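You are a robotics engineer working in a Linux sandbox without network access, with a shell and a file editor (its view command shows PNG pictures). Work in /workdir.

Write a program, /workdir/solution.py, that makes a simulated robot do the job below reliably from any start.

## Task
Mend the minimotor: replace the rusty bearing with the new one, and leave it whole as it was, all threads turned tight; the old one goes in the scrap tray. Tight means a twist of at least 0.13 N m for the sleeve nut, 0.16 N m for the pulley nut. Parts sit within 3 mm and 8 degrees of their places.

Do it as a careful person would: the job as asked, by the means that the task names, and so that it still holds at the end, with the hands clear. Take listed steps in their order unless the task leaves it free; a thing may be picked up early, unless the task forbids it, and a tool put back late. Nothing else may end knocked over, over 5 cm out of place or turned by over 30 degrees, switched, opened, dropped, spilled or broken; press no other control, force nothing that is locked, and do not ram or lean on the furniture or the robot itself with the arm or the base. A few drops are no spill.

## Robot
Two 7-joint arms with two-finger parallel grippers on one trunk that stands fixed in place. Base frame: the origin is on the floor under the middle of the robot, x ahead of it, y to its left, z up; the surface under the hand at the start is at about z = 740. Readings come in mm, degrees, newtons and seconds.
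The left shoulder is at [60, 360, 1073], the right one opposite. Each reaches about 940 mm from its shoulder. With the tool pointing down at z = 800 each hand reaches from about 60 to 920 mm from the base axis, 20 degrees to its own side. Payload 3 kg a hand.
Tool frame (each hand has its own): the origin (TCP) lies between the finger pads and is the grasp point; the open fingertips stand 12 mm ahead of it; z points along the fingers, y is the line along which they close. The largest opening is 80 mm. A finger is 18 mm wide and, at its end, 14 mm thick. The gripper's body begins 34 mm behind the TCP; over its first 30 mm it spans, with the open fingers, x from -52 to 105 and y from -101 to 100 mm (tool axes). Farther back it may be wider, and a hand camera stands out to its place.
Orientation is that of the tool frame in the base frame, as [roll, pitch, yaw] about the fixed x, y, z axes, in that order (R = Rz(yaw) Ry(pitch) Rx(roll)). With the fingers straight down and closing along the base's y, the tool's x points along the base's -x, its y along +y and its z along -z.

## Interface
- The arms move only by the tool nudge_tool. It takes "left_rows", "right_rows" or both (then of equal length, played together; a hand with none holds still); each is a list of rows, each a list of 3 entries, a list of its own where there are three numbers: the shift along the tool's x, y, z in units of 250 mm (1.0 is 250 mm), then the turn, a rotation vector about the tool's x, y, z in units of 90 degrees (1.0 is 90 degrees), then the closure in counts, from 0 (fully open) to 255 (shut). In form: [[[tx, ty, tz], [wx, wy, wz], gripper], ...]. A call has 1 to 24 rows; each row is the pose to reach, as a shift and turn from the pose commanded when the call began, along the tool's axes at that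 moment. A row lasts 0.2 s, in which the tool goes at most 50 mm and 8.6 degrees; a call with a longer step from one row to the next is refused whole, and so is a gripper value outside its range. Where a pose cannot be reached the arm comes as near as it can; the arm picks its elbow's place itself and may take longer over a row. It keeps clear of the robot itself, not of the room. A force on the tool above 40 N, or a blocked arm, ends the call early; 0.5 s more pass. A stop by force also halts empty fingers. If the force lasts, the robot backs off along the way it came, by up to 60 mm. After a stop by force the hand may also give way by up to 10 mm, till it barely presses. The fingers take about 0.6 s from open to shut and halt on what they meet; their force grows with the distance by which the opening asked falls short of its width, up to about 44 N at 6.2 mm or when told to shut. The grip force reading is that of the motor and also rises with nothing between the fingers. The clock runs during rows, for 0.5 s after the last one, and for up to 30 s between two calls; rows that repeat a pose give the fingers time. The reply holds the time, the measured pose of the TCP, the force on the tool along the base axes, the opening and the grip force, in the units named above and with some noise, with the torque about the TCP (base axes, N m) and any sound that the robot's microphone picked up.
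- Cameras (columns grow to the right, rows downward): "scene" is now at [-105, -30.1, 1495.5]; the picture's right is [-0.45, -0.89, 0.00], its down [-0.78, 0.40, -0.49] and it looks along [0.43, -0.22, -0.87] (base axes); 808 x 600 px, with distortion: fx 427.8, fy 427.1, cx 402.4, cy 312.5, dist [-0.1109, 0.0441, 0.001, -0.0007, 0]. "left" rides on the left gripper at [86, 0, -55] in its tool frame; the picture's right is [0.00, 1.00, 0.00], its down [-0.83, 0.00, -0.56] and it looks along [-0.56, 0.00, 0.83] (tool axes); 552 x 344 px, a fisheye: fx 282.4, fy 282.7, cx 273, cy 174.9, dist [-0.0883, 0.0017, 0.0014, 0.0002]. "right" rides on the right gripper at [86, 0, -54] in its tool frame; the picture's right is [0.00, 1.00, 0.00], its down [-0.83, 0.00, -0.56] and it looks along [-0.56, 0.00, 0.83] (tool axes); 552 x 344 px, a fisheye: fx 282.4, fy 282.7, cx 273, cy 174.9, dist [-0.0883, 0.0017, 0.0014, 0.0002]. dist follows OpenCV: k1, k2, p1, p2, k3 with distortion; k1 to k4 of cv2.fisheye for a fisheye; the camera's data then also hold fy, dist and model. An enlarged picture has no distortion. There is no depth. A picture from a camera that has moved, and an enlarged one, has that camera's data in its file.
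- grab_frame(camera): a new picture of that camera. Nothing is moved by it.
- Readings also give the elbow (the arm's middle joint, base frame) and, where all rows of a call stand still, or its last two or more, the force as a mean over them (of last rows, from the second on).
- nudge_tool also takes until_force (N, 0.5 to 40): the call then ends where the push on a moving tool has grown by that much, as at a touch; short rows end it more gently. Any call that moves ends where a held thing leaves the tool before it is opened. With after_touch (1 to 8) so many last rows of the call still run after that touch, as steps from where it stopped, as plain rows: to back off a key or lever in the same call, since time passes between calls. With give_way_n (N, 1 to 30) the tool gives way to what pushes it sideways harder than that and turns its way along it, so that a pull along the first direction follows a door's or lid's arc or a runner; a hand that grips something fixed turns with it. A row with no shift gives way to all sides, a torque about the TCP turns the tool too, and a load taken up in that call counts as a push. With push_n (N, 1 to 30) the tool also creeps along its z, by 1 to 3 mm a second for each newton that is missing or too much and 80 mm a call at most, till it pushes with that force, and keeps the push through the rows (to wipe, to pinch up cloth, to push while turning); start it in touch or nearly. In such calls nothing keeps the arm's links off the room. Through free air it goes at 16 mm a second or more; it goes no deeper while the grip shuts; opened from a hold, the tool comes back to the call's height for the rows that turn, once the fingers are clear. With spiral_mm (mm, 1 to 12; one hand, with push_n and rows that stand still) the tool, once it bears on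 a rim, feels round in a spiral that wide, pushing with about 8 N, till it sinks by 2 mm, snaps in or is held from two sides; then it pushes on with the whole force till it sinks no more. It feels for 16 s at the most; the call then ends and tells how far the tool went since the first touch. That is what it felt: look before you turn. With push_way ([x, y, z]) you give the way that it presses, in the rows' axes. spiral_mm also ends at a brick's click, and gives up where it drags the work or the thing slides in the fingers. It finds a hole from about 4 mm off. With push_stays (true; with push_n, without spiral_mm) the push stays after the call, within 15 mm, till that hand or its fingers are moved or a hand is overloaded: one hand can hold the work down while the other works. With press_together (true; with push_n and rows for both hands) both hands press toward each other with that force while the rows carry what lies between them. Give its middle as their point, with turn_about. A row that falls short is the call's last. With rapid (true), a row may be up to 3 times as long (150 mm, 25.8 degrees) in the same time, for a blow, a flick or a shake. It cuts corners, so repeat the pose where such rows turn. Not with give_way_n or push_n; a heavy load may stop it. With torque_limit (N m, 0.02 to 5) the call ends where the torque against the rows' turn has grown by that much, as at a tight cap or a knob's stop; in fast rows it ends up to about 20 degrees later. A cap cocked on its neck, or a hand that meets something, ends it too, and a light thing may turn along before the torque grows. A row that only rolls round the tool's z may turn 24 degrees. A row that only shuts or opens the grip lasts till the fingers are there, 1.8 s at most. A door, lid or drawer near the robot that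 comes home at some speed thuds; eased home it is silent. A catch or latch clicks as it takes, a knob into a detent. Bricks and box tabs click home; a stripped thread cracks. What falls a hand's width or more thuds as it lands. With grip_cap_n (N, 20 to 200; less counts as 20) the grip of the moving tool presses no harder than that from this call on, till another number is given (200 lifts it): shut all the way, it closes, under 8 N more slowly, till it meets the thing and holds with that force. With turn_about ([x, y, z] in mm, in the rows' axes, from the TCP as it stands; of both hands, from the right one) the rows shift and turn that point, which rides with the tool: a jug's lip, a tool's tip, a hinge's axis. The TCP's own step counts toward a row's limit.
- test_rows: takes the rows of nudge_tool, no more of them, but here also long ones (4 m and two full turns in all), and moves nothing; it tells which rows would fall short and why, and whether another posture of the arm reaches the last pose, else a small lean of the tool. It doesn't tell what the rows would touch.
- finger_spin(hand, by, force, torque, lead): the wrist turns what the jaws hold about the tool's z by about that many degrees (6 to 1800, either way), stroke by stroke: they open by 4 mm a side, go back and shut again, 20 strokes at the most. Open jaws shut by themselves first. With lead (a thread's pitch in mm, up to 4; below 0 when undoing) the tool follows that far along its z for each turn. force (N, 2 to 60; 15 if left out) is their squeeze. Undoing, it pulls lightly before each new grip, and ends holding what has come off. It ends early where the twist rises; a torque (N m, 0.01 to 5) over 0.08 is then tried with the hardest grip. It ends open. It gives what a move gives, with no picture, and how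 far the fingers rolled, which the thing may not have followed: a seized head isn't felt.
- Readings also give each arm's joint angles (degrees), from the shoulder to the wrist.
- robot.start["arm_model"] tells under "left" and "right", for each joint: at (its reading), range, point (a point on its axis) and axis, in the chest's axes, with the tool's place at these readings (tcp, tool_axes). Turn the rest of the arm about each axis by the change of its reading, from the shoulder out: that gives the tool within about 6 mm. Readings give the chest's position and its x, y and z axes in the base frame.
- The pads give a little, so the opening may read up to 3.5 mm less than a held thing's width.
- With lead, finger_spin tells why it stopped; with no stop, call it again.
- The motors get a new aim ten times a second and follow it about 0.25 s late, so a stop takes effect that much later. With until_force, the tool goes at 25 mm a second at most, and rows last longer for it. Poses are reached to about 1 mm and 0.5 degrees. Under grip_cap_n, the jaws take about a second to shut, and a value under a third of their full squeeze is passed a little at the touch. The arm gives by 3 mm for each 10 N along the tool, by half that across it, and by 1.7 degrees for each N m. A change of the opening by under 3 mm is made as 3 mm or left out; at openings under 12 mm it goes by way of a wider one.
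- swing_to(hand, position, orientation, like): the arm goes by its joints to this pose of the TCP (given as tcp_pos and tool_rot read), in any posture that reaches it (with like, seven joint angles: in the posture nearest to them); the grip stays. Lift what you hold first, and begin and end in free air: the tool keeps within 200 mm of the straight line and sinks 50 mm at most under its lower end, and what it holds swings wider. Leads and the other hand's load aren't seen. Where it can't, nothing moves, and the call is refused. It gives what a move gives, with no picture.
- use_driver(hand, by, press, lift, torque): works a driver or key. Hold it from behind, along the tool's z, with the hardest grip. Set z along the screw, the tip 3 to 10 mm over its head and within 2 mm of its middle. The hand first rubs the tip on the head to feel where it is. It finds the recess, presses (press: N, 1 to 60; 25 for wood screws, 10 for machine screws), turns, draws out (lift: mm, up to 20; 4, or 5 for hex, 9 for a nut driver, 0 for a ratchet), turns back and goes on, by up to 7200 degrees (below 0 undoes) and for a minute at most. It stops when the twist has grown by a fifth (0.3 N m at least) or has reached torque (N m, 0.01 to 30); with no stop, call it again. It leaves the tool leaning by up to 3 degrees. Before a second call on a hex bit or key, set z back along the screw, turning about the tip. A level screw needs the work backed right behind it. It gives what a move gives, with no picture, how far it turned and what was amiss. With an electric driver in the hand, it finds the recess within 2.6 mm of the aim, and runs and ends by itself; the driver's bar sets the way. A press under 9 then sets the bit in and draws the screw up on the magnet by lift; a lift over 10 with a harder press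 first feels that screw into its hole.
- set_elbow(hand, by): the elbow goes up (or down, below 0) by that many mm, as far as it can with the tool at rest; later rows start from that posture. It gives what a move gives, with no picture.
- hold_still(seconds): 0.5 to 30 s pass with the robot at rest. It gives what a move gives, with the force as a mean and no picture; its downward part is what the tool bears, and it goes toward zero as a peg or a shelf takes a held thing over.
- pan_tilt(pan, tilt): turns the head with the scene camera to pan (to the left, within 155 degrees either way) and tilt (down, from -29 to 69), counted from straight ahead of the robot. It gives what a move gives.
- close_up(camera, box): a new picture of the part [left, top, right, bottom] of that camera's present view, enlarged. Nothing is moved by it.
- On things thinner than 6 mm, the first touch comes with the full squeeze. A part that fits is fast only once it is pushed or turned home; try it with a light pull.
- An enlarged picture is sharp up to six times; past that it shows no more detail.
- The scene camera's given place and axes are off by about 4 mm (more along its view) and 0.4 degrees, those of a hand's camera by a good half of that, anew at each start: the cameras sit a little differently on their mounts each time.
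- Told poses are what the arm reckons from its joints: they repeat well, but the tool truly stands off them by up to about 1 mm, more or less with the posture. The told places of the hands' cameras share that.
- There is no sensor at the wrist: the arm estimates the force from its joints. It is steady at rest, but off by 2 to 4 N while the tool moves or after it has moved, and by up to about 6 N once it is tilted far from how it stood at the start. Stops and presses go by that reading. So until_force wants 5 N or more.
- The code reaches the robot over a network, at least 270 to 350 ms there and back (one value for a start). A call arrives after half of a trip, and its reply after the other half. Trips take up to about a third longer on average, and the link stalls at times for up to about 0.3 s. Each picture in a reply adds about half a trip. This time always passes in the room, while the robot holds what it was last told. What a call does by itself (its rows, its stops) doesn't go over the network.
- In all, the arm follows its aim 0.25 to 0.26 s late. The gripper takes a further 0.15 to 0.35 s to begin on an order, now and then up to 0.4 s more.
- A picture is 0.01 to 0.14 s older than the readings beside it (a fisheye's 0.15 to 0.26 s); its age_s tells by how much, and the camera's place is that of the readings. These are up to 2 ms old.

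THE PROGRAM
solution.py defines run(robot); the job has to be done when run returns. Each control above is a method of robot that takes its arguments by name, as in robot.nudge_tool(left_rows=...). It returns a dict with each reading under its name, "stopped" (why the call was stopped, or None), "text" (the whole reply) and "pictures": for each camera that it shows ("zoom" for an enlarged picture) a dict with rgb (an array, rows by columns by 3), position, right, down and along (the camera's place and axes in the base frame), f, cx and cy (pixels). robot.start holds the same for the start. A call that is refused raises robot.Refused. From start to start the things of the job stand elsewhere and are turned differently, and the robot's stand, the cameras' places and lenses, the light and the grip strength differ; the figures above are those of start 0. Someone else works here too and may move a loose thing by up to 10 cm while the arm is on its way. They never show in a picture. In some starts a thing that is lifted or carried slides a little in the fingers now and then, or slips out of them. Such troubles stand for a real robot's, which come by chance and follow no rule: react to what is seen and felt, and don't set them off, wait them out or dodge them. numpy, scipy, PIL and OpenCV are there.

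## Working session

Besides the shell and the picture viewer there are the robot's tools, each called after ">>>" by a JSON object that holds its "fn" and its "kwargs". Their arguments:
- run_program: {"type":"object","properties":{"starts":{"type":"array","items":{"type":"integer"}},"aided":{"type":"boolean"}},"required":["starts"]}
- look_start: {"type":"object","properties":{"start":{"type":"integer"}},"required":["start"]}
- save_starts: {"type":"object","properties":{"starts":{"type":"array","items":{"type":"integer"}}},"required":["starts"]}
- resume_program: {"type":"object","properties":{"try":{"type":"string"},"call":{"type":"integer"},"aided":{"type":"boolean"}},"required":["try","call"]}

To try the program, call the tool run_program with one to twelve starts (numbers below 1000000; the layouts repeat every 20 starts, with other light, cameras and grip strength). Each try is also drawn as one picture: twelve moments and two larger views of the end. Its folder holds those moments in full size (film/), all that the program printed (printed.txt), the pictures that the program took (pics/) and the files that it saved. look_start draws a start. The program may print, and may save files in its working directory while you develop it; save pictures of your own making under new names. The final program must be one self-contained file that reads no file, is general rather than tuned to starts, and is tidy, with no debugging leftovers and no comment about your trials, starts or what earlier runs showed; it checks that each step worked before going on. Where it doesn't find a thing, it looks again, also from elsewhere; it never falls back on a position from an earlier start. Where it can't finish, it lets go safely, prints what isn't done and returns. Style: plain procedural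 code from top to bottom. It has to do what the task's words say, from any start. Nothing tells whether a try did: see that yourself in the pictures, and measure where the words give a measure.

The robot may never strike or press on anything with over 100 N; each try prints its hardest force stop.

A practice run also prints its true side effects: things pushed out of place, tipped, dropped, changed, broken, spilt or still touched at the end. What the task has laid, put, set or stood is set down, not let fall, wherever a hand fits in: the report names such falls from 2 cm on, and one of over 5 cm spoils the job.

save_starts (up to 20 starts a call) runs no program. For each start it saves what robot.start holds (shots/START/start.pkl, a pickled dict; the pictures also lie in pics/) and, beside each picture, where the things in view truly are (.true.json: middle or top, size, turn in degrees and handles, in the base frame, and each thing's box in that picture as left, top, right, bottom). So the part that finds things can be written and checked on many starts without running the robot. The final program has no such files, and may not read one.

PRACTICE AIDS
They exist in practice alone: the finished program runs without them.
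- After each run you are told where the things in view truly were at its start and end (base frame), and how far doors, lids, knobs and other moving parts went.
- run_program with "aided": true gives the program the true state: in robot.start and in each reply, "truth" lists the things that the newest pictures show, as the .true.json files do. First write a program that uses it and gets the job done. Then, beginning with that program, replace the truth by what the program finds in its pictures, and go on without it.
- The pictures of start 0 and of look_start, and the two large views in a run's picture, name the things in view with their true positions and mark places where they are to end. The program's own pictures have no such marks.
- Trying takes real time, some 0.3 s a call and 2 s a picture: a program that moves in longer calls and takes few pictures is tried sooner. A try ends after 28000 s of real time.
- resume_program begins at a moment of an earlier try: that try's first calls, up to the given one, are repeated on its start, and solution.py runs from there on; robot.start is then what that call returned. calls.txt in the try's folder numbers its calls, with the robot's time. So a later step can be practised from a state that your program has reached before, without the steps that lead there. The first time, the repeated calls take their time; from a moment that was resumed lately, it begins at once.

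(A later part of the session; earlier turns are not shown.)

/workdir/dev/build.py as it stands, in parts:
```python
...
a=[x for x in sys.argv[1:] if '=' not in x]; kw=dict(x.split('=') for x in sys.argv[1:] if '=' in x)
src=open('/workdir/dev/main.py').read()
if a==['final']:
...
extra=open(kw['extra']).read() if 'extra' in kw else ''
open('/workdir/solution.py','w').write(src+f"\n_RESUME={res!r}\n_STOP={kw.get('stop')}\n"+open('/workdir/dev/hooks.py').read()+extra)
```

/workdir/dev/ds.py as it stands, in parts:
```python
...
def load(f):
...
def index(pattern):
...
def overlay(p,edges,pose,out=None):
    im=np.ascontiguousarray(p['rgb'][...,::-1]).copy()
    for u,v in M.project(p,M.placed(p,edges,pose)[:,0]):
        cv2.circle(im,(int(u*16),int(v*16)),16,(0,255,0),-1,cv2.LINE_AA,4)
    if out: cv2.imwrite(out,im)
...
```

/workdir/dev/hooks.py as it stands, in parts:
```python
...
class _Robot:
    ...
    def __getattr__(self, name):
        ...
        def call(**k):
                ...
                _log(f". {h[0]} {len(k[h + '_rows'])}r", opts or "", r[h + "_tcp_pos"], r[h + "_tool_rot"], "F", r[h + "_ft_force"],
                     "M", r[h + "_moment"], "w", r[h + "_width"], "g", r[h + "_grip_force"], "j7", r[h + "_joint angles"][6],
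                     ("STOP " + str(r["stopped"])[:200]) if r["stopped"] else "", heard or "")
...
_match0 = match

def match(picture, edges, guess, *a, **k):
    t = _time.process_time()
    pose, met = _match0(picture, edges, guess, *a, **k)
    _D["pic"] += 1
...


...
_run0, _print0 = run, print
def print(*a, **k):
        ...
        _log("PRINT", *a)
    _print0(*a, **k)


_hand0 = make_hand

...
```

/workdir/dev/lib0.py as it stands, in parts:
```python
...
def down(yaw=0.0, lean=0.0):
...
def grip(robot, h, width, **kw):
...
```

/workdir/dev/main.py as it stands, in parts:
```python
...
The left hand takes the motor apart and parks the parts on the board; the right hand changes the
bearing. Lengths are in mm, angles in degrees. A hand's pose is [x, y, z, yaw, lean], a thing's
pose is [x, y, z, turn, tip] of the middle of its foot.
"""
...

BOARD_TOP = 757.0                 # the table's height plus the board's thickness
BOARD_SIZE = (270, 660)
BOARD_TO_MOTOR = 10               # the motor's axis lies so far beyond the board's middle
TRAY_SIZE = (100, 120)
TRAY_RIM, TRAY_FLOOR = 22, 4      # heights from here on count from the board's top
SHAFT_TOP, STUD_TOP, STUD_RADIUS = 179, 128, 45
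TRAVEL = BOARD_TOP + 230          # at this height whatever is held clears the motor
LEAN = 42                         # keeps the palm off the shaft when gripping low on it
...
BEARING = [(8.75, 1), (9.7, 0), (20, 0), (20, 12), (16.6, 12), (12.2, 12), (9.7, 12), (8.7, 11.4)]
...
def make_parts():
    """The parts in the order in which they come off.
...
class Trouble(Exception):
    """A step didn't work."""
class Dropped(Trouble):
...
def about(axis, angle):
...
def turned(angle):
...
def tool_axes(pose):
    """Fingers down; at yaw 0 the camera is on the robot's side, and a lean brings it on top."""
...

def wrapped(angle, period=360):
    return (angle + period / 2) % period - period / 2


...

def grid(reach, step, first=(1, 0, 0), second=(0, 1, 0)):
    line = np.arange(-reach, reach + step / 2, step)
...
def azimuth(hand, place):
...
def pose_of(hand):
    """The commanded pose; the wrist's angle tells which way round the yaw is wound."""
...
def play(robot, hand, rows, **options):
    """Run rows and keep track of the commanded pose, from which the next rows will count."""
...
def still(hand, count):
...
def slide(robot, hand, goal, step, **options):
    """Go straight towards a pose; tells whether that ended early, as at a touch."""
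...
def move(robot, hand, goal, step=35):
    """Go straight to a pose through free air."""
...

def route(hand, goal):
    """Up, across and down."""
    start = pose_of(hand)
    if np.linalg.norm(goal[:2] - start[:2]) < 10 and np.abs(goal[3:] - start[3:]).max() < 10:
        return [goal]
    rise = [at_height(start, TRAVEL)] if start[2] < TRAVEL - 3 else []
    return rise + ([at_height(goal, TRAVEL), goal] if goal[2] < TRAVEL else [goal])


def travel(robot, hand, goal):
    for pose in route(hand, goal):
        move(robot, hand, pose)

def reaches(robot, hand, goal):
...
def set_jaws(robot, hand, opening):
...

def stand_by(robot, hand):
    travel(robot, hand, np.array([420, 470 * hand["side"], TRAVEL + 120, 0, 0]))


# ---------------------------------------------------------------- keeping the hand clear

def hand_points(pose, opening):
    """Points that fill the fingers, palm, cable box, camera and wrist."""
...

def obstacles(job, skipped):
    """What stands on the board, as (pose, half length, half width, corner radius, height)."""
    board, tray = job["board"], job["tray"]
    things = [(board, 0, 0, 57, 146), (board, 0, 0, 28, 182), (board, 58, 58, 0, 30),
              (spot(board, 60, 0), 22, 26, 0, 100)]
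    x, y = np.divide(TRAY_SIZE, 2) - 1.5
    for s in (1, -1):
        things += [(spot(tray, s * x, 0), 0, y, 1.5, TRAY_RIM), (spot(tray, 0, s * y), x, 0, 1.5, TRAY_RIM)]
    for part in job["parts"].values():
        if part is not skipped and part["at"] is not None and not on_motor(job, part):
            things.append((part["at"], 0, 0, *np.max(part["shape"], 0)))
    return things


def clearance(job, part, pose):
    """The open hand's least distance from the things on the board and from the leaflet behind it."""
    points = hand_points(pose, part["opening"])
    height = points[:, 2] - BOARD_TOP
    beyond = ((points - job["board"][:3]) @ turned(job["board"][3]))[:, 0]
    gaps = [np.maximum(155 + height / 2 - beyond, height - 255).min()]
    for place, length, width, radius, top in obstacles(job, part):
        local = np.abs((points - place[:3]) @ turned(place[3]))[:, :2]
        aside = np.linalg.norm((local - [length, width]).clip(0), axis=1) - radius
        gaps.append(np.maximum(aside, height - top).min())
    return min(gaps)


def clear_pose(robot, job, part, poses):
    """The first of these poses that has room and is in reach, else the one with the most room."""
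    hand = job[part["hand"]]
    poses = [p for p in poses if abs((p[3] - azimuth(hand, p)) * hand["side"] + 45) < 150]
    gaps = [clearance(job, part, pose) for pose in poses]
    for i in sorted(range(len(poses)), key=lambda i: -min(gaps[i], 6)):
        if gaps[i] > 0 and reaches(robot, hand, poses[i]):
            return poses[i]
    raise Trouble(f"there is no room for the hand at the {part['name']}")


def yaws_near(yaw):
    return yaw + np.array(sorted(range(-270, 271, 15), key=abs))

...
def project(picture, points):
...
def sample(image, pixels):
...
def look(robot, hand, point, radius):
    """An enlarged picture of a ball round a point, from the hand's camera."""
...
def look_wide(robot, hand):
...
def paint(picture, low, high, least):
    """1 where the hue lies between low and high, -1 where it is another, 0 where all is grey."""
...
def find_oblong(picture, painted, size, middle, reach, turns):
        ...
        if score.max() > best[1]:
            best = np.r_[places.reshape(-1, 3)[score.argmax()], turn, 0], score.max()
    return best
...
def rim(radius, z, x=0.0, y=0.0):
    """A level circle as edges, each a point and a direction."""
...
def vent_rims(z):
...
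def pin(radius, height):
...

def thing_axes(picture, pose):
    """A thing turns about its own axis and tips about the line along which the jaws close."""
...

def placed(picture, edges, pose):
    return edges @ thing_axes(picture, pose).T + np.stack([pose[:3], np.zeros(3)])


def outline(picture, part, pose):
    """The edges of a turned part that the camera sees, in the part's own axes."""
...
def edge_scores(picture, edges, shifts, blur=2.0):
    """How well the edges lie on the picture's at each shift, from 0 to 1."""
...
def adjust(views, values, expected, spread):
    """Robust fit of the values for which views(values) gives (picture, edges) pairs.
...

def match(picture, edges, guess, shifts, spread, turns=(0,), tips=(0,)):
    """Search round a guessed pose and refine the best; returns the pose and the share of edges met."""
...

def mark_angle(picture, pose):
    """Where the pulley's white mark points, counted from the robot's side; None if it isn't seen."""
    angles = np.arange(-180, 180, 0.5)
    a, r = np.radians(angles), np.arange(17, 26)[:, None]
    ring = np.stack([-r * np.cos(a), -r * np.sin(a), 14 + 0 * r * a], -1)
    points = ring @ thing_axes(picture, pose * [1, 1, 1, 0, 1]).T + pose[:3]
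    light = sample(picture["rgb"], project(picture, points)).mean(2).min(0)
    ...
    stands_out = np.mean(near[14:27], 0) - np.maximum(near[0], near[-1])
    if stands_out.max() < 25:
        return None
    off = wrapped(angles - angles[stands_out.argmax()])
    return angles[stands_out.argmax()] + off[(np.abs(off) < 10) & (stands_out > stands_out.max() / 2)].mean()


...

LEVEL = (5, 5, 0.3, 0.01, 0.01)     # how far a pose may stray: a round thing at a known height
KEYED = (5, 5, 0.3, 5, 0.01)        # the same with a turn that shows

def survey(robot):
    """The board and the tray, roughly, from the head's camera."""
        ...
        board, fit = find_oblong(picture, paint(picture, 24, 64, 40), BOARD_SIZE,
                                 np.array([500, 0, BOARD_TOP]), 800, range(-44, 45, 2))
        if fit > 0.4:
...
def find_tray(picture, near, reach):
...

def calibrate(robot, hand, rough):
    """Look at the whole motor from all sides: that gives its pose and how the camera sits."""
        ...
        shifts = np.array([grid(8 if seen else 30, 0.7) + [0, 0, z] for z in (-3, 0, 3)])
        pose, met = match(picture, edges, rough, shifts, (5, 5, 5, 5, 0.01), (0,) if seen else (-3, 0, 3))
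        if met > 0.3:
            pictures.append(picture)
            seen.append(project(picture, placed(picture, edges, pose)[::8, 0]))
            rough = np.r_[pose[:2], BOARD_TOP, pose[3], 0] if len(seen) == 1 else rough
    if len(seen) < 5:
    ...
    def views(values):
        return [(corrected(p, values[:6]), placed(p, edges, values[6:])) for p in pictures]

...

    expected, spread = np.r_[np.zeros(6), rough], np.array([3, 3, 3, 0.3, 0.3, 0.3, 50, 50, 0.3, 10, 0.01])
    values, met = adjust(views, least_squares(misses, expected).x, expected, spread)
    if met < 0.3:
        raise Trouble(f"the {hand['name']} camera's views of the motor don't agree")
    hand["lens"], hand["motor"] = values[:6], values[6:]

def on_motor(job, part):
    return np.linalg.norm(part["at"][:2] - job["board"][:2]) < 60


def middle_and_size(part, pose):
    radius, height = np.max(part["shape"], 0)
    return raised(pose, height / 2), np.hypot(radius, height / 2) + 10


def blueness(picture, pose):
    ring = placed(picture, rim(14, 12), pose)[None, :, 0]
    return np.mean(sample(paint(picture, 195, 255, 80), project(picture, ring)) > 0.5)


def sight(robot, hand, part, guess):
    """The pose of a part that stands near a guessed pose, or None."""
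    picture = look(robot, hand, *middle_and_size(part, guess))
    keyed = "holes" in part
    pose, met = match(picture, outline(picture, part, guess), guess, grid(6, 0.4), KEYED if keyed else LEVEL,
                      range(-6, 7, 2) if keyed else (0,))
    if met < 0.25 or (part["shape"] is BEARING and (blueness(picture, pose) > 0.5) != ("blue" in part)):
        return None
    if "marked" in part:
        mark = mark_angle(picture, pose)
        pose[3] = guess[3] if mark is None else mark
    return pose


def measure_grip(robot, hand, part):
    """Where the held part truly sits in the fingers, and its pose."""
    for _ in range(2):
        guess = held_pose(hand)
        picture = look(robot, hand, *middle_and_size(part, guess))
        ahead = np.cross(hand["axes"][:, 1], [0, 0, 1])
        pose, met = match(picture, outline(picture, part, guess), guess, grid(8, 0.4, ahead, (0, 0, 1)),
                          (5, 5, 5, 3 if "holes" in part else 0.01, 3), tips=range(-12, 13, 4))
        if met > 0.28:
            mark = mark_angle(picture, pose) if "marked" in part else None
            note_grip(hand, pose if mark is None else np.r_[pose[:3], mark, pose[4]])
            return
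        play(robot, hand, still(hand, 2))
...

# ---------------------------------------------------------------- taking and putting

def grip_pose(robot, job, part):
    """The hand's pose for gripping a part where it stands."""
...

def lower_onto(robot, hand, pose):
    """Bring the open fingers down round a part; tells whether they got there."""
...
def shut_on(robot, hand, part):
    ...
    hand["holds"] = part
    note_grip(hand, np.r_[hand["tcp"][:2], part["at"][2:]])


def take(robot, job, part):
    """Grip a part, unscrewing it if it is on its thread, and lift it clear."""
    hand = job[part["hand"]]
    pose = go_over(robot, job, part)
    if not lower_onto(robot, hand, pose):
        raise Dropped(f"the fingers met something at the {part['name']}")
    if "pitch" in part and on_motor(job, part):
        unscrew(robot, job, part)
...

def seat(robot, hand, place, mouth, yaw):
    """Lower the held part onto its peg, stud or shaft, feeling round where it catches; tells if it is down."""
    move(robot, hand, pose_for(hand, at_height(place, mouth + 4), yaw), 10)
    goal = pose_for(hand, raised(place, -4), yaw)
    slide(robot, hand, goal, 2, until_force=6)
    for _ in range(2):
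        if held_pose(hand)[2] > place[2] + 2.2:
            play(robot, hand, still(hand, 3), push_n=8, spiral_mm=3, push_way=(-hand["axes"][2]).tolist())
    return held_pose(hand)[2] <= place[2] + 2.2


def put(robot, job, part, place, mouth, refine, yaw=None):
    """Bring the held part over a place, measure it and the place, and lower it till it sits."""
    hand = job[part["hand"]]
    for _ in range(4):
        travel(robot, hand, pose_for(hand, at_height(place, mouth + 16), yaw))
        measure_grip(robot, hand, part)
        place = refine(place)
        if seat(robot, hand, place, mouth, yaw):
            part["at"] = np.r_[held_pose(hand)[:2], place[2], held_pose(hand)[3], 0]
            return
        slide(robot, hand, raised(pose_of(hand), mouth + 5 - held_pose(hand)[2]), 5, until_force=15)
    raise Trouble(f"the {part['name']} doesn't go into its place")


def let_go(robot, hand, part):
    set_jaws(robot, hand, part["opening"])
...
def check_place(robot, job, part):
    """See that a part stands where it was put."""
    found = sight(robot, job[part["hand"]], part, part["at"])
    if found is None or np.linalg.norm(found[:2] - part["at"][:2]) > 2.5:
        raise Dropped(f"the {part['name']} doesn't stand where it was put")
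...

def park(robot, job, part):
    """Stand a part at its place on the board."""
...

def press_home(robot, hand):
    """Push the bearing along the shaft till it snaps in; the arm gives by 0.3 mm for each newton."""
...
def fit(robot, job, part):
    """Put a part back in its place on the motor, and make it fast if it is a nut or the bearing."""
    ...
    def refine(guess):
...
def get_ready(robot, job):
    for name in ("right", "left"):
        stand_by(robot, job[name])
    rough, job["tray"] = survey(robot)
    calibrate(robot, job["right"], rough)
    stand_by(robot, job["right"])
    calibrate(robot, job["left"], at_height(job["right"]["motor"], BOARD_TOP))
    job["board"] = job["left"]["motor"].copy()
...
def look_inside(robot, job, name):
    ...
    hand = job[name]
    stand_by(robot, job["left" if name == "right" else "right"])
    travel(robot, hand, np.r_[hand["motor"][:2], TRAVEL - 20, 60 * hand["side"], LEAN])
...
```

View /workdir/view/a.png

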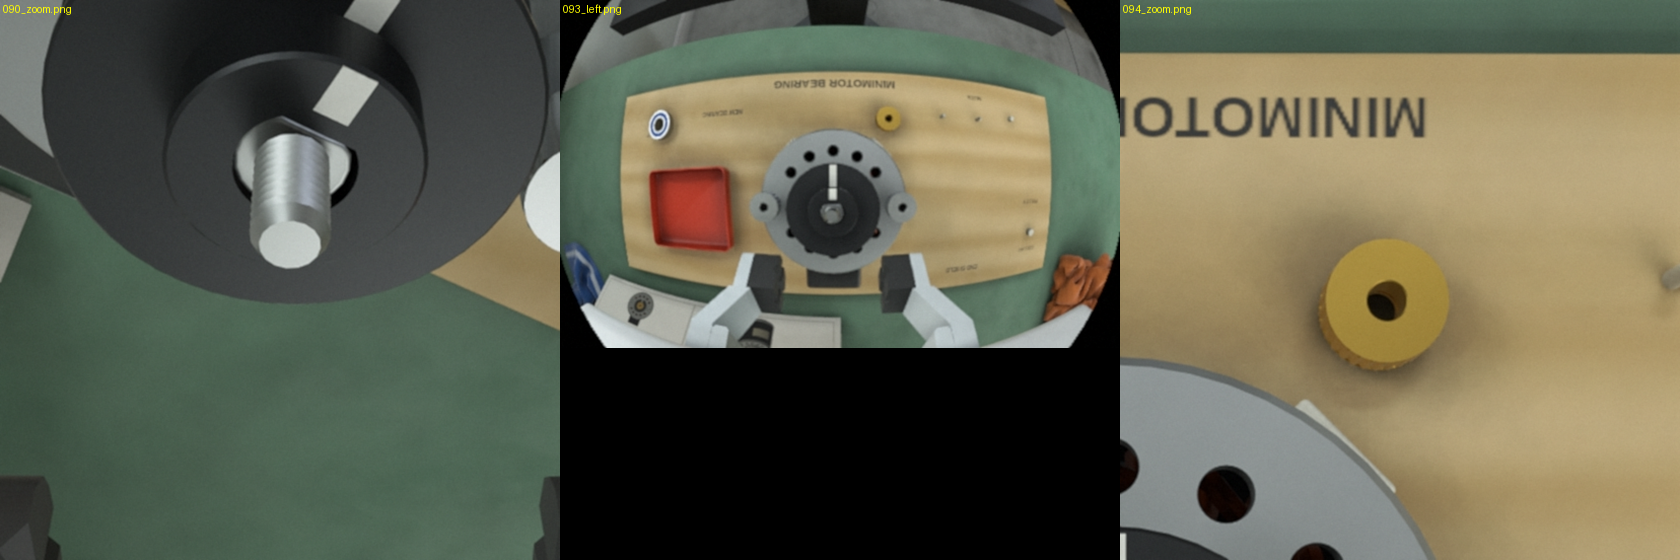

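```bash
cd /workdir; cp dev/main.py dev/main_v1.py
python3 - <<'E'
s=open('/workdir/dev/main.py').read()
def rep(a,b,n=1):
    global s
    assert s.count(a)>=1,a
    s=s.replace(a,b)
def between(a,b,new):
    global s
    i=s.index(a); j=s.index(b,i); s=s[:i]+new+s[j:]
rep('''A hand's pose is [x, y, z, yaw, lean], a thing's
pose is [x, y, z, turn, tip] of the middle of its foot.''','''A hand's pose is [x, y, z, yaw, lean]; a thing's
pose is [x, y, z] of the middle of its foot, its turn, and its tilts about the base's x and y.''')
rep('''BOARD_TOP = 757.0                 # the table's height plus the board's thickness
''','''BOARD_THICKNESS = 17
BOARD_TOP = 740.0 + BOARD_THICKNESS
''')
rep("TRAVEL = BOARD_TOP + 230          # at this height whatever is held clears the motor","TRAVEL = BOARD_TOP + 230          # at this height the fingers clear the motor")
between("def wrapped(","def grid(",'''def thing_axes(pose):
    return about([pose[4], pose[5], 0], 1) @ turned(pose[3])


def thing_pose(foot, axes):
    x, y, z = axes[:, 2]
    tilt = np.array([-y, x, 0]) * np.degrees(np.arctan2(np.hypot(x, y), z)) / (np.hypot(x, y) + 1e-12)
    level = about(tilt, -1) @ axes
    return np.r_[foot, np.degrees(np.arctan2(level[1, 0], level[0, 0])), tilt[:2]]


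def upright(x, y, z, turn=0.0):
    return np.array([x, y, z, turn, 0, 0], float)


def wrapped(angle, period=360):
    return (angle + period / 2) % period - period / 2


def shifted(pose, by):
    return np.r_[pose[:3] + by, pose[3:]]


def raised(pose, by):
    return shifted(pose, [0, 0, by])


def at_height(pose, z):
    return raised(pose, z - pose[2])


def apart(pose, other):
    return np.linalg.norm(pose[:2] - other[:2])


def spot(frame, x, y, z=0.0):
    """The pose of a place given in the axes of the motor, the board or the tray."""
    return shifted(frame, turned(frame[3]) @ [x, y, z])


def seen_from(frame, points):
    return (points - frame[:3]) @ turned(frame[3])


''')
between("def route(","def travel(",'''def route(hand, goal):
    """Up, across and down; what is held goes no higher than it must to clear the shaft."""
    start, level = pose_of(hand), TRAVEL
    if apart(goal, start) < 10 and np.abs(goal[3:] - start[3:]).max() < 10:
        return [goal]
    if hand["holds"]:
        level = BOARD_TOP + SHAFT_TOP + 8 + max(16, start[2] - held_pose(hand)[2])
    rise = [at_height(start, level)] if start[2] < level - 2 else []
    return rise + ([at_height(goal, level), goal] if goal[2] < level else [goal])


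''')
rep('''    for pose in route(hand, goal):
        move(robot, hand, pose)''','''    for pose in route(hand, goal):
        move(robot, hand, pose, 20 if hand["holds"] else 35)''')
between("def stand_by(","# ---------------------------------------------------------------- keeping",'''def stand_by(robot, job, hand):
    """Wait above the board's end, out of the other hand's way and away from the wall."""
    travel(robot, hand, np.array([430, job["board"][1] + 330 * hand["side"], TRAVEL + 130, 0, 0]))


def note_grip(hand, pose):
    hand["grip"] = (pose[:3] - hand["tcp"]) @ hand["axes"], hand["axes"].T @ thing_axes(pose)


def held_pose(hand):
    foot, axes = hand["grip"]
    return thing_pose(hand["tcp"] + hand["axes"] @ foot, hand["axes"] @ axes)


def pose_for(hand, place, yaw=None, tip=0):
    """The hand's pose that brings the held part to a place, upright or tipped; with a yaw, its turn is free."""
    foot, axes = hand["grip"]
    pose = np.array([0, 0, 0, 0, np.degrees(np.arctan2(axes[0, 2], -axes[2, 2])) + tip])
    if yaw is None:
        yaw = pose_of(hand)[3]
        yaw += wrapped(place[3] - thing_pose(foot, tool_axes(pose) @ axes)[3] - yaw)
    pose[3] = yaw
    return shifted(pose, place[:3] - tool_axes(pose) @ foot)


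''')
between("def obstacles(","def clear_pose(",'''def obstacles(job, skipped):
    """What stands on the board, as (pose, half length, half width, corner radius, height)."""
    board, tray = job["board"], job["tray"]
    things = [(board, 0, 0, 57, 106), (board, 0, 0, 9, SHAFT_TOP), (board, 0, STUD_RADIUS, 3, STUD_TOP),
              (board, 58, 58, 0, 30), (spot(board, 60, 0), 22, 26, 0, 100)]
    x, y = np.divide(TRAY_SIZE, 2) - 1.5
    for s in (1, -1):
        things += [(spot(tray, s * x, 0), 0, y, 1.5, TRAY_RIM), (spot(tray, 0, s * y), x, 0, 1.5, TRAY_RIM)]
    for part in job["parts"].values():
        if "peg" in part:
            things.append((spot(board, *part["park"]), 0, 0, *part["peg"]))
        if part is not skipped and part["at"] is not None:
            things += [(part["at"], 0, 0, r, part["at"][2] + z - BOARD_TOP) for r, z in part["shape"] if r > 9]
    return things


def ground(job, points):
    """The height of the table, the board or the tray's floor under these points."""
    on_board = (np.abs(seen_from(job["board"], points)[..., :2] + [BOARD_TO_MOTOR, 0]) < np.divide(BOARD_SIZE, 2)).all(-1)
    in_tray = (np.abs(seen_from(job["tray"], points)[..., :2]) < np.divide(TRAY_SIZE, 2)).all(-1)
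    return BOARD_TOP + np.where(in_tray, TRAY_FLOOR, np.where(on_board, 0, -BOARD_THICKNESS))


def clearance(job, part, pose):
    """The open hand's least distance from the things on the board and from the leaflet behind it."""
    points = hand_points(pose, part["opening"])
    height = points[:, 2] - BOARD_TOP
    body = np.linalg.norm(points - pose[:3], axis=1) > 60
    gaps = [np.maximum(155 + height / 2 - seen_from(job["board"], points)[:, 0], height - 255).min(),
            (points[:, 2] - ground(job, points))[body].min()]
    for place, length, width, radius, top in obstacles(job, part):
        aside = np.linalg.norm((np.abs(seen_from(place, points))[:, :2] - [length, width]).clip(0), axis=1)
        gaps.append(np.maximum(aside - radius, height - top).min())
    return min(gaps)


''')
between("def clear_pose(","def yaws_near(",'''def clear_pose(robot, job, part, poses):
    """The first of these poses that has room and is in reach, or None."""
    hand, tight = job[part["hand"]], []
    for pose in poses:
        if abs((pose[3] - azimuth(hand, pose)) * hand["side"] + 45) < 150:
            gap = clearance(job, part, pose)
            if gap >= 6 and reaches(robot, hand, pose):
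                return pose
            tight += [(gap, pose)] * bool(2 < gap < 6)
    return next((pose for _, pose in sorted(tight, key=lambda t: -t[0]) if reaches(robot, hand, pose)), None)


''')
rep("best = np.r_[places.reshape(-1, 3)[score.argmax()], turn, 0], score.max()","best = upright(*places.reshape(-1, 3)[score.argmax()], turn), score.max()")
between("def thing_axes(picture, pose):","def outline(",'''def placed(edges, pose):
    return edges @ thing_axes(pose).T + np.stack([pose[:3], np.zeros(3)])


''')
rep('@ thing_axes(picture, pose)\n    edges = [rim','@ thing_axes(pose)\n    edges = [rim')
between("def match(","def mark_angle(",'''def best_places(picture, edges, guesses, shifts, count, gap, blur=2.0):
    """The shifted guesses at which the edges lie best on the picture's, so far apart at least."""
    shifts, few = shifts.reshape(-1, 3), edges[::len(edges) // 150 + 1]
    scores = np.array([edge_scores(picture, placed(few, guess), shifts, blur) for guess in guesses])
    places = []
    while len(places) < count and scores.max() > 0:
        i, k = np.unravel_index(scores.argmax(), scores.shape)
        places.append(shifted(guesses[i], shifts[k]))
        scores[:, np.linalg.norm(shifts - shifts[k], axis=1) < gap] = 0
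    return places or guesses[:1]


def match(picture, edges, guesses, shifts, spread):
    """Search round guessed poses and refine the best; returns the pose and the share of edges met."""
    return max((adjust(lambda pose: [(picture, placed(edges, pose))], place, place, spread)
                for place in best_places(picture, edges, guesses, shifts, 3, 1.2)), key=lambda fit: fit[1])


def spun(pose, turns):
    return [pose + [0, 0, 0, turn, 0, 0] for turn in turns]


''')
rep("points = ring @ thing_axes(picture, pose * [1, 1, 1, 0, 1]).T + pose[:3]","points = ring @ thing_axes(pose * [1, 1, 1, 0, 1, 1]).T + pose[:3]")
between("LEVEL = (","def survey(",'''LEVEL = (5, 5, 0.3, 0.01, 0.01, 0.01)     # how far a pose may stray: a round thing at a known height
KEYED = (5, 5, 0.3, 5, 0.01, 0.01)        # the same with a turn that shows
FEW_EDGES = 0.28                          # with a smaller share of its edges met, a thing counts as not seen


''')
rep("np.array([500, 0, BOARD_TOP]), 800","upright(500, 0, BOARD_TOP), 800")
rep("def calibrate(robot, hand, rough):","def calibrate(robot, hand, rough):")
rep('''pose, met = match(picture, edges, rough, shifts, (5, 5, 5, 5, 0.01), (0,) if seen else (-3, 0, 3))
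        if met > 0.3:''','''pose, met = match(picture, edges, spun(rough, (0,) if seen else (-3, 0, 3)), shifts, (5, 5, 5, 5, 0.01, 0.01))
        if met > FEW_EDGES:''')
rep("placed(picture, edges, pose)[::8, 0]","placed(edges, pose)[::8, 0]")
rep("rough = np.r_[pose[:2], BOARD_TOP, pose[3], 0] if len(seen) == 1 else rough","rough = at_height(pose, BOARD_TOP) if len(seen) == 1 else rough")
rep("placed(p, edges, values[6:])","placed(edges, values[6:])")
rep("np.array([3, 3, 3, 0.3, 0.3, 0.3, 50, 50, 0.3, 10, 0.01])","np.array([3, 3, 3, 0.3, 0.3, 0.3, 50, 50, 0.3, 10, 0.01, 0.01])")
rep('''    if met < 0.3:
        raise Trouble(f"the {hand['name']} camera's views''','''    if met < FEW_EDGES:
        raise Trouble(f"the {hand['name']} camera's views''')
between("def on_motor(","# ---------------------------------------------------------------- taking and putting",'''def on_motor(job, part):
    return apart(part["at"], job["board"]) < 50


def look_at(robot, hand, part, pose, margin=10):
    radius, height = np.max(part["shape"], 0)
    return look(robot, hand, pose[:3] + thing_axes(pose)[:, 2] * height / 2, np.hypot(radius, height / 2) + margin)


def is_blue(picture, pose):
    ring = placed(rim(14.4, 12), pose)[None, :, 0]
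    return np.mean(sample(paint(picture, 195, 255, 80), project(picture, ring)) > 0.5) > 0.4


def sight(robot, hand, part, guess, rises=(0,)):
    """The pose of a part that stands near a guessed pose, or so much higher; None if it isn't there."""
    picture = look_at(robot, hand, part, guess, 10 + max(rises))
    shifts = np.array([grid(6 if len(rises) == 1 else 2, 0.4) + [0, 0, rise] for rise in rises])
    pose, met = match(picture, outline(picture, dict(part, holes=[]), guess), [guess], shifts, LEVEL)
    if "holes" in part:
        pose, met = match(picture, outline(picture, part, pose), spun(pose, range(-90, 90, 2)), grid(1, 0.5), KEYED)
    if met < FEW_EDGES or (part["shape"] is BEARING and is_blue(picture, pose) != ("blue" in part)):
        return None
    return with_mark(picture, part, pose)


def measure_grip(robot, hand, part):
    """See how the held part sits in the fingers: as it was taken, or slid or tipped since."""
    spread = (5, 5, 5, 3 if "holes" in part else 0.01, 2, 2)
    for _ in range(3):
        guess = held_pose(hand)
        picture = look_at(robot, hand, part, guess, 14)
        edges = outline(picture, part, guess)
        pose, met = match(picture, edges, [guess], grid(2, 0.2, *picture["axes"].T[:2]), spread)
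        if met < 0.5:
            x, y, z = hand["axes"].T
            tipped = [thing_pose(hand["tcp"] + about(y, a) @ (guess[:3] - hand["tcp"]), about(y, a) @ thing_axes(guess))
                      for a in range(-20, 21, 5)]
            shifts = np.array([grid(9, 0.6, x, z) + aside * y for aside in (-1, -0.5, 0, 0.5, 1)])
            slid, slid_met = match(picture, edges, tipped, shifts, spread)
            if slid_met > met + 0.05:
                pose, met = slid, slid_met
        if met > FEW_EDGES:
            note_grip(hand, with_mark(picture, part, pose))
            return
        play(robot, hand, still(hand, 2))
    raise Trouble(f"the {part['name']} isn't to be made out in the fingers")


def search(robot, job, part):
    """Look down from several places for a part that isn't where it was thought to be."""
    hand, board = job[part["hand"]], job["board"]
    places = [spot(board, 0, y * hand["side"]) for y in (170, 260, 80, -80)]
    if part["at"] is not None:
        places.insert(0, part["at"])
        found = sight(robot, hand, part, part["at"], np.arange(-10, 30, 0.5))
        if found is not None:
            return found
    for place in places:
        travel(robot, hand, np.r_[place[0] + 20, place[1], TRAVEL, 0, 34])
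        picture = look_wide(robot, hand)
        guess = at_height(upright(*place[:4]), BOARD_TOP)
        shifts = grid(200, 1.5)
        shifts[..., 2] = ground(job, guess[:3] + shifts) - BOARD_TOP
        edges = outline(picture, dict(part, holes=[]), guess)
        for candidate in best_places(picture, edges, [guess], shifts, 4, 15, 1.2):
            found = sight(robot, hand, part, candidate)
            if found is not None:
                return found
    raise Trouble(f"the {part['name']} isn't to be found")


def sight_motor(robot, hand, shield_on):
    """Measure the motor's pose anew, for it has a little play between its blocks."""
    if shield_on:
        edges = vent_rims(112)
    else:
        studs = [rim(r, z, 0, s * STUD_RADIUS) for s in (1, -1) for r, z in ((1.5, STUD_TOP), (2.5, STUD_TOP - 1))]
        edges = np.concatenate(studs + [rim(r, 120) for r in (12.2, 16.6, 20)])
    picture = look(robot, hand, raised(hand["motor"], 115), 65)
    pose, met = match(picture, edges, spun(hand["motor"], range(-6, 7)), grid(3, 0.3), (5, 5, 0.05, 5, 0.01, 0.01))
    if met > FEW_EDGES:
        hand["motor"] = pose
    return met > FEW_EDGES


def sight_pin(robot, hand, size, guess, reach):
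    picture = look(robot, hand, raised(guess, size[1] / 2), 20)
    pose, met = match(picture, outline(picture, pin(*size), guess), [guess], grid(reach, 0.3), LEVEL)
    return at_height(pose, guess[2]) if met > FEW_EDGES else guess


''')
rep('''def mark_angle(picture, pose):
    """Where the pulley's white mark points, counted from the robot's side; None if it isn't seen."""
''','''def with_mark(picture, part, pose):
    """The pose turned as the pulley's white mark shows, if it does; at no turn the mark faces the robot."""
    if "marked" not in part:
        return pose
''')
rep('''    if stands_out.max() < 25:
        return None
    off = wrapped(angles - angles[stands_out.argmax()])
    return angles[stands_out.argmax()] + off[(np.abs(off) < 10) & (stands_out > stands_out.max() / 2)].mean()''','''    if stands_out.max() < 25:
        return pose
    off = wrapped(angles - angles[stands_out.argmax()])
    turn = angles[stands_out.argmax()] + off[(np.abs(off) < 10) & (stands_out > stands_out.max() / 2)].mean()
    return np.r_[pose[:3], turn, pose[4:]]''')
between("def grip_pose(","def lower_onto(",'''def grip_poses(job, part, at, leans):
    """The hand's poses for gripping a part that stands there, the best first."""
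    keyed = "holes" in part or "marked" in part
    yaw = part["yaw"] + (at if keyed else job[part["hand"]]["motor"])[3]
    return [np.r_[raised(at, part["hold"])[:3], y, lean] for lean in leans for y in yaws_near(yaw)]


def grip_pose(robot, job, part):
    """The usual grip if there is room for it, else a leaning one."""
    if on_motor(job, part):
        return grip_poses(job, part, part["at"], [part["lean"]])[0]
    for leans in ([part["lean"]], [0, -18, 25, LEAN]):
        pose = clear_pose(robot, job, part, grip_poses(job, part, part["at"], leans))
        if pose is not None:
            return pose
    raise Trouble(f"there is no room for the hand at the {part['name']}")


def go_over(robot, job, part):
    """Bring the open hand over a part, looking for it as need be; returns the pose for gripping it."""
    hand = job[part["hand"]]
    set_jaws(robot, hand, part["opening"])
    for _ in range(4):
        if part["at"] is None:
            part["at"] = search(robot, job, part)
        pose = grip_pose(robot, job, part)
        travel(robot, hand, raised(pose, 35))
        found = sight(robot, hand, part, part["at"])
        if found is not None:
            pose[:2], part["at"] = found[:2], at_height(found, part["at"][2])
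            return pose
        part["at"] = search(robot, job, part)
    raise Trouble(f"the {part['name']} isn't where it is seen from afar")


''')
rep('''note_grip(hand, np.r_[hand["tcp"][:2], part["at"][2:]])''','''note_grip(hand, np.r_[hand["tcp"][:2], part["at"][2:]])''')
between("def seat(","def let_go(",'''def seat(robot, hand, place, mouth, yaw):
    """Lower the held part onto its peg, stud or shaft, feeling round where it catches; tells if it is down."""
    move(robot, hand, pose_for(hand, at_height(place, mouth + 4), yaw), 10)
    slide(robot, hand, pose_for(hand, raised(place, -4), yaw), 2, until_force=6)
    for _ in range(2):
        if held_pose(hand)[2] > place[2] + 2.2:
            play(robot, hand, still(hand, 3), push_n=8, spiral_mm=3, push_way=(-hand["axes"][2]).tolist())
    return held_pose(hand)[2] <= place[2] + 2.2


def put(robot, job, part, place, mouth, refine, yaw=None):
    """Bring the held part over a place, measure it and the place, and lower it till it sits."""
    hand = job[part["hand"]]
    for _ in range(4):
        travel(robot, hand, pose_for(hand, at_height(place, mouth + 16), yaw))
        part["at"] = place
        measure_grip(robot, hand, part)
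        place = refine(place)
        if seat(robot, hand, place, mouth, yaw):
            part["at"] = at_height(upright(*held_pose(hand)[:4]), place[2])
            return
        slide(robot, hand, raised(pose_of(hand), mouth + 5 - held_pose(hand)[2]), 5, until_force=15)
    raise Trouble(f"the {part['name']} doesn't go into its place")


''')
rep('''    if found is None or np.linalg.norm(found[:2] - part["at"][:2]) > 2.5:''','''    if found is None or (on_motor(job, part) and apart(found, part["at"]) > 2.5):''')
rep('''            take(robot, job, part)
            deliver(robot, job, part)
            return
''','''            take(robot, job, part)
            if deliver is fit and abs(pose_of(hand)[4] - part["lean"]) > 5:
                park(robot, job, part)
                continue
            deliver(robot, job, part)
            return
''')
between("def park(","def press_home(",'''def free_spot(robot, job, part):
    """A place on the board where the held part can be set down and then taken with the usual grip."""
    hand = job[part["hand"]]
    for y in (200, 250, 150, 300):
        for x in (-100, -50, 0, 50, 100):
            place = spot(job["board"], x, y * hand["side"])
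            if np.abs(seen_from(job["tray"], place[:3])[:2]).max() < 100:
                continue
            pose = clear_pose(robot, job, part, [pose_for(hand, place, yaw) for yaw in yaws_near(pose_of(hand)[3])])
            if pose is not None and clear_pose(robot, job, part, grip_poses(job, part, place, [part["lean"]])) is not None:
                return place
    raise Trouble(f"there is no free place for the {part['name']}")


def park(robot, job, part):
    """Stand a part at its place on the board."""
    hand, peg = job[part["hand"]], part.get("peg")
    place = spot(job["board"], *part["park"]) if "park" in part else free_spot(robot, job, part)
    yaw = pose_for(hand, place)[3] if "holes" in part or "marked" in part else pose_of(hand)[3]
    pose = clear_pose(robot, job, part, [pose_for(hand, place, y) for y in yaws_near(yaw)])
    if pose is None:
        raise Trouble(f"there is no room to set the {part['name']} down")
    put(robot, job, part, place, place[2] + (peg[1] if peg else 0),
        lambda guess: sight_pin(robot, hand, peg, guess, 4) if peg else guess, pose[3])
    let_go(robot, hand, part)
    check_place(robot, job, part)


def scrap(robot, job, part):
    """Set the rusty bearing down in the tray, a little tipped so that the hand misses the rim."""
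    hand, tip = job[part["hand"]], -14
    for _ in range(5):
        tray = job["tray"]
        place = spot(tray, 0, 0, TRAY_FLOOR + 20 * np.sin(np.radians(-tip)))
        pose = clear_pose(robot, job, part, [pose_for(hand, place, yaw, tip) for yaw in yaws_near(part["yaw"])])
        if pose is None:
            raise Trouble("there is no room for the hand at the tray")
        travel(robot, hand, raised(pose, 45))
        seen = find_tray(look_wide(robot, hand), tray, 220)
        job["tray"] = survey(robot)[1] if seen is None else seen
        if seen is not None and apart(seen, tray) < 8:
            break
    else:
        raise Trouble("the tray isn't to be made out")
    part["at"] = spot(tray, 0, 0, TRAY_FLOOR)
    measure_grip(robot, hand, part)
    pose = pose_for(hand, place, pose[3], tip)
    move(robot, hand, raised(pose, 10), 10)
    slide(robot, hand, raised(pose, -5), 2, until_force=6)
    if held_pose(hand)[2] > place[2] + 4:
        raise Trouble("the hand met something over the tray")
    let_go(robot, hand, part)
    check_place(robot, job, part)


''')
rep('''    for name in ("right", "left"):
        stand_by(robot, job[name])
    rough, job["tray"] = survey(robot)
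    calibrate(robot, job["right"], rough)
    stand_by(robot, job["right"])
''','''    job["board"], job["tray"] = survey(robot)
    stand_by(robot, job, job["left"])
    calibrate(robot, job["right"], job["board"])
    stand_by(robot, job, job["right"])
''')
rep('stand_by(robot, job["left" if name == "right" else "right"])','stand_by(robot, job, job["left" if name == "right" else "right"])')
rep('''            stand_by(robot, hand)
''','''            if "board" in job:
                stand_by(robot, job, hand)
''')
open('/workdir/dev/main.py','w').write(s)

h=open('/workdir/dev/hooks.py').read()
h=h.replace('''def match(picture, edges, guess, *a, **k):
    t = _time.process_time()
    pose, met = _match0(picture, edges, guess, *a, **k)''','''def match(picture, edges, guesses, *a, **k):
    t = _time.process_time()
    pose, met = _match0(picture, edges, guesses, *a, **k)
    guess = guesses[len(guesses) // 2]''').replace("placed(picture, edges, pose)","placed(edges, pose)")
h=h.replace('''"j7", r[h + "_joint angles"][6],''','''"j7", r[h + "_joint angles"][6], "J", np.round(r[h + "_joint angles"]).astype(int).tolist(), "E", np.round(r[h + "_elbow"]).astype(int).tolist(),''')
h=h.replace('''    _print0(*a, **k)


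_hand0''','''        a = [str(x)[:110] for x in a]
    _print0(*a, **k)


_hand0''').replace('"pose", pose, "off"','"pose", pose, "off"')
open('/workdir/dev/hooks.py','w').write(h)
g=open('/workdir/dev/lg.py').read()
g=g.replace('''s=re.sub(r" j7 [-\\d.]+",'',s);''','''s=re.sub(r" j7 [-\\d.]+( J \\[[^]]*\\] E \\[[^]]*\\])?",'',s);''')
open('/workdir/dev/lg.py','w').write(g)
d=open('/workdir/dev/ds.py').read().replace("M.placed(p,edges,pose)","M.placed(edges,pose)")
open('/workdir/dev/ds.py','w').write(d)
E
cat > /tmp/mg.py <<'E'
import sys,time; sys.path.insert(0,"/workdir/dev")
from ds import *
P=M.make_parts(); res={}
for e in index('02[23]_*'):
    if e['who']!='measure_grip': continue
    d=load(e['file']); p=d['picture']; part=P[e['part']]; g=d['guess']
    if abs(g[4])>1: continue
    guess=M.upright(*g[:4]); edges=M.outline(p,part,guess)
    pose,met=M.match(p,edges,[guess],M.grid(2,0.2,*p['axes'].T[:2]),(5,5,5,3 if 'holes' in part else .01,2,2))
    res.setdefault(e['part'].split()[-2] if 'sleeve' in e['part'] else e['part'],[]).append((met,*(pose-guess)[[0,1,2,4,5]]))
for k,v in res.items():
    v=np.array(v); print(k,len(v),'met',np.sort(v[:,0])[:6],'med %.2f'%np.median(v[:,0]),'max off',abs(v[:,1:]).max(0))
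E
python3 /tmp/mg.py; python3 -m pyflakes dev/main.py 2>&1 | head
```

```text
pulley nut 14 met [0.68 0.76 0.77 0.77 0.77 0.8 ] med 0.81 max off [0.87 1.04 0.86 0.54 0.33]
pulley 11 met [0.55 0.58 0.6  0.61 0.61 0.62] med 0.62 max off [0.66 0.94 1.07 0.6  0.38]
collar 18 met [0.59 0.6  0.65 0.65 0.66 0.66] med 0.69 max off [1.31 2.02 0.82 0.83 1.81]
sleeve 22 met [0.69 0.71 0.72 0.72 0.72 0.72] med 0.75 max off [1.31 1.08 0.76 2.96 0.53]
end shield 6 met [0.55 0.6  0.64 0.64 0.65 0.65] med 0.64 max off [0.74 2.14 0.95 0.27 0.39]
rusty bearing 5 met [0.6  0.61 0.63 0.63 0.73] med 0.63 max off [0.82 1.86 0.51 0.4  0.74]
new bearing 10 met [0.55 0.57 0.57 0.59 0.6  0.61] med 0.60 max off [0.59 0.81 0.64 1.44 0.68]
python3.13: No module named pyflakes
```

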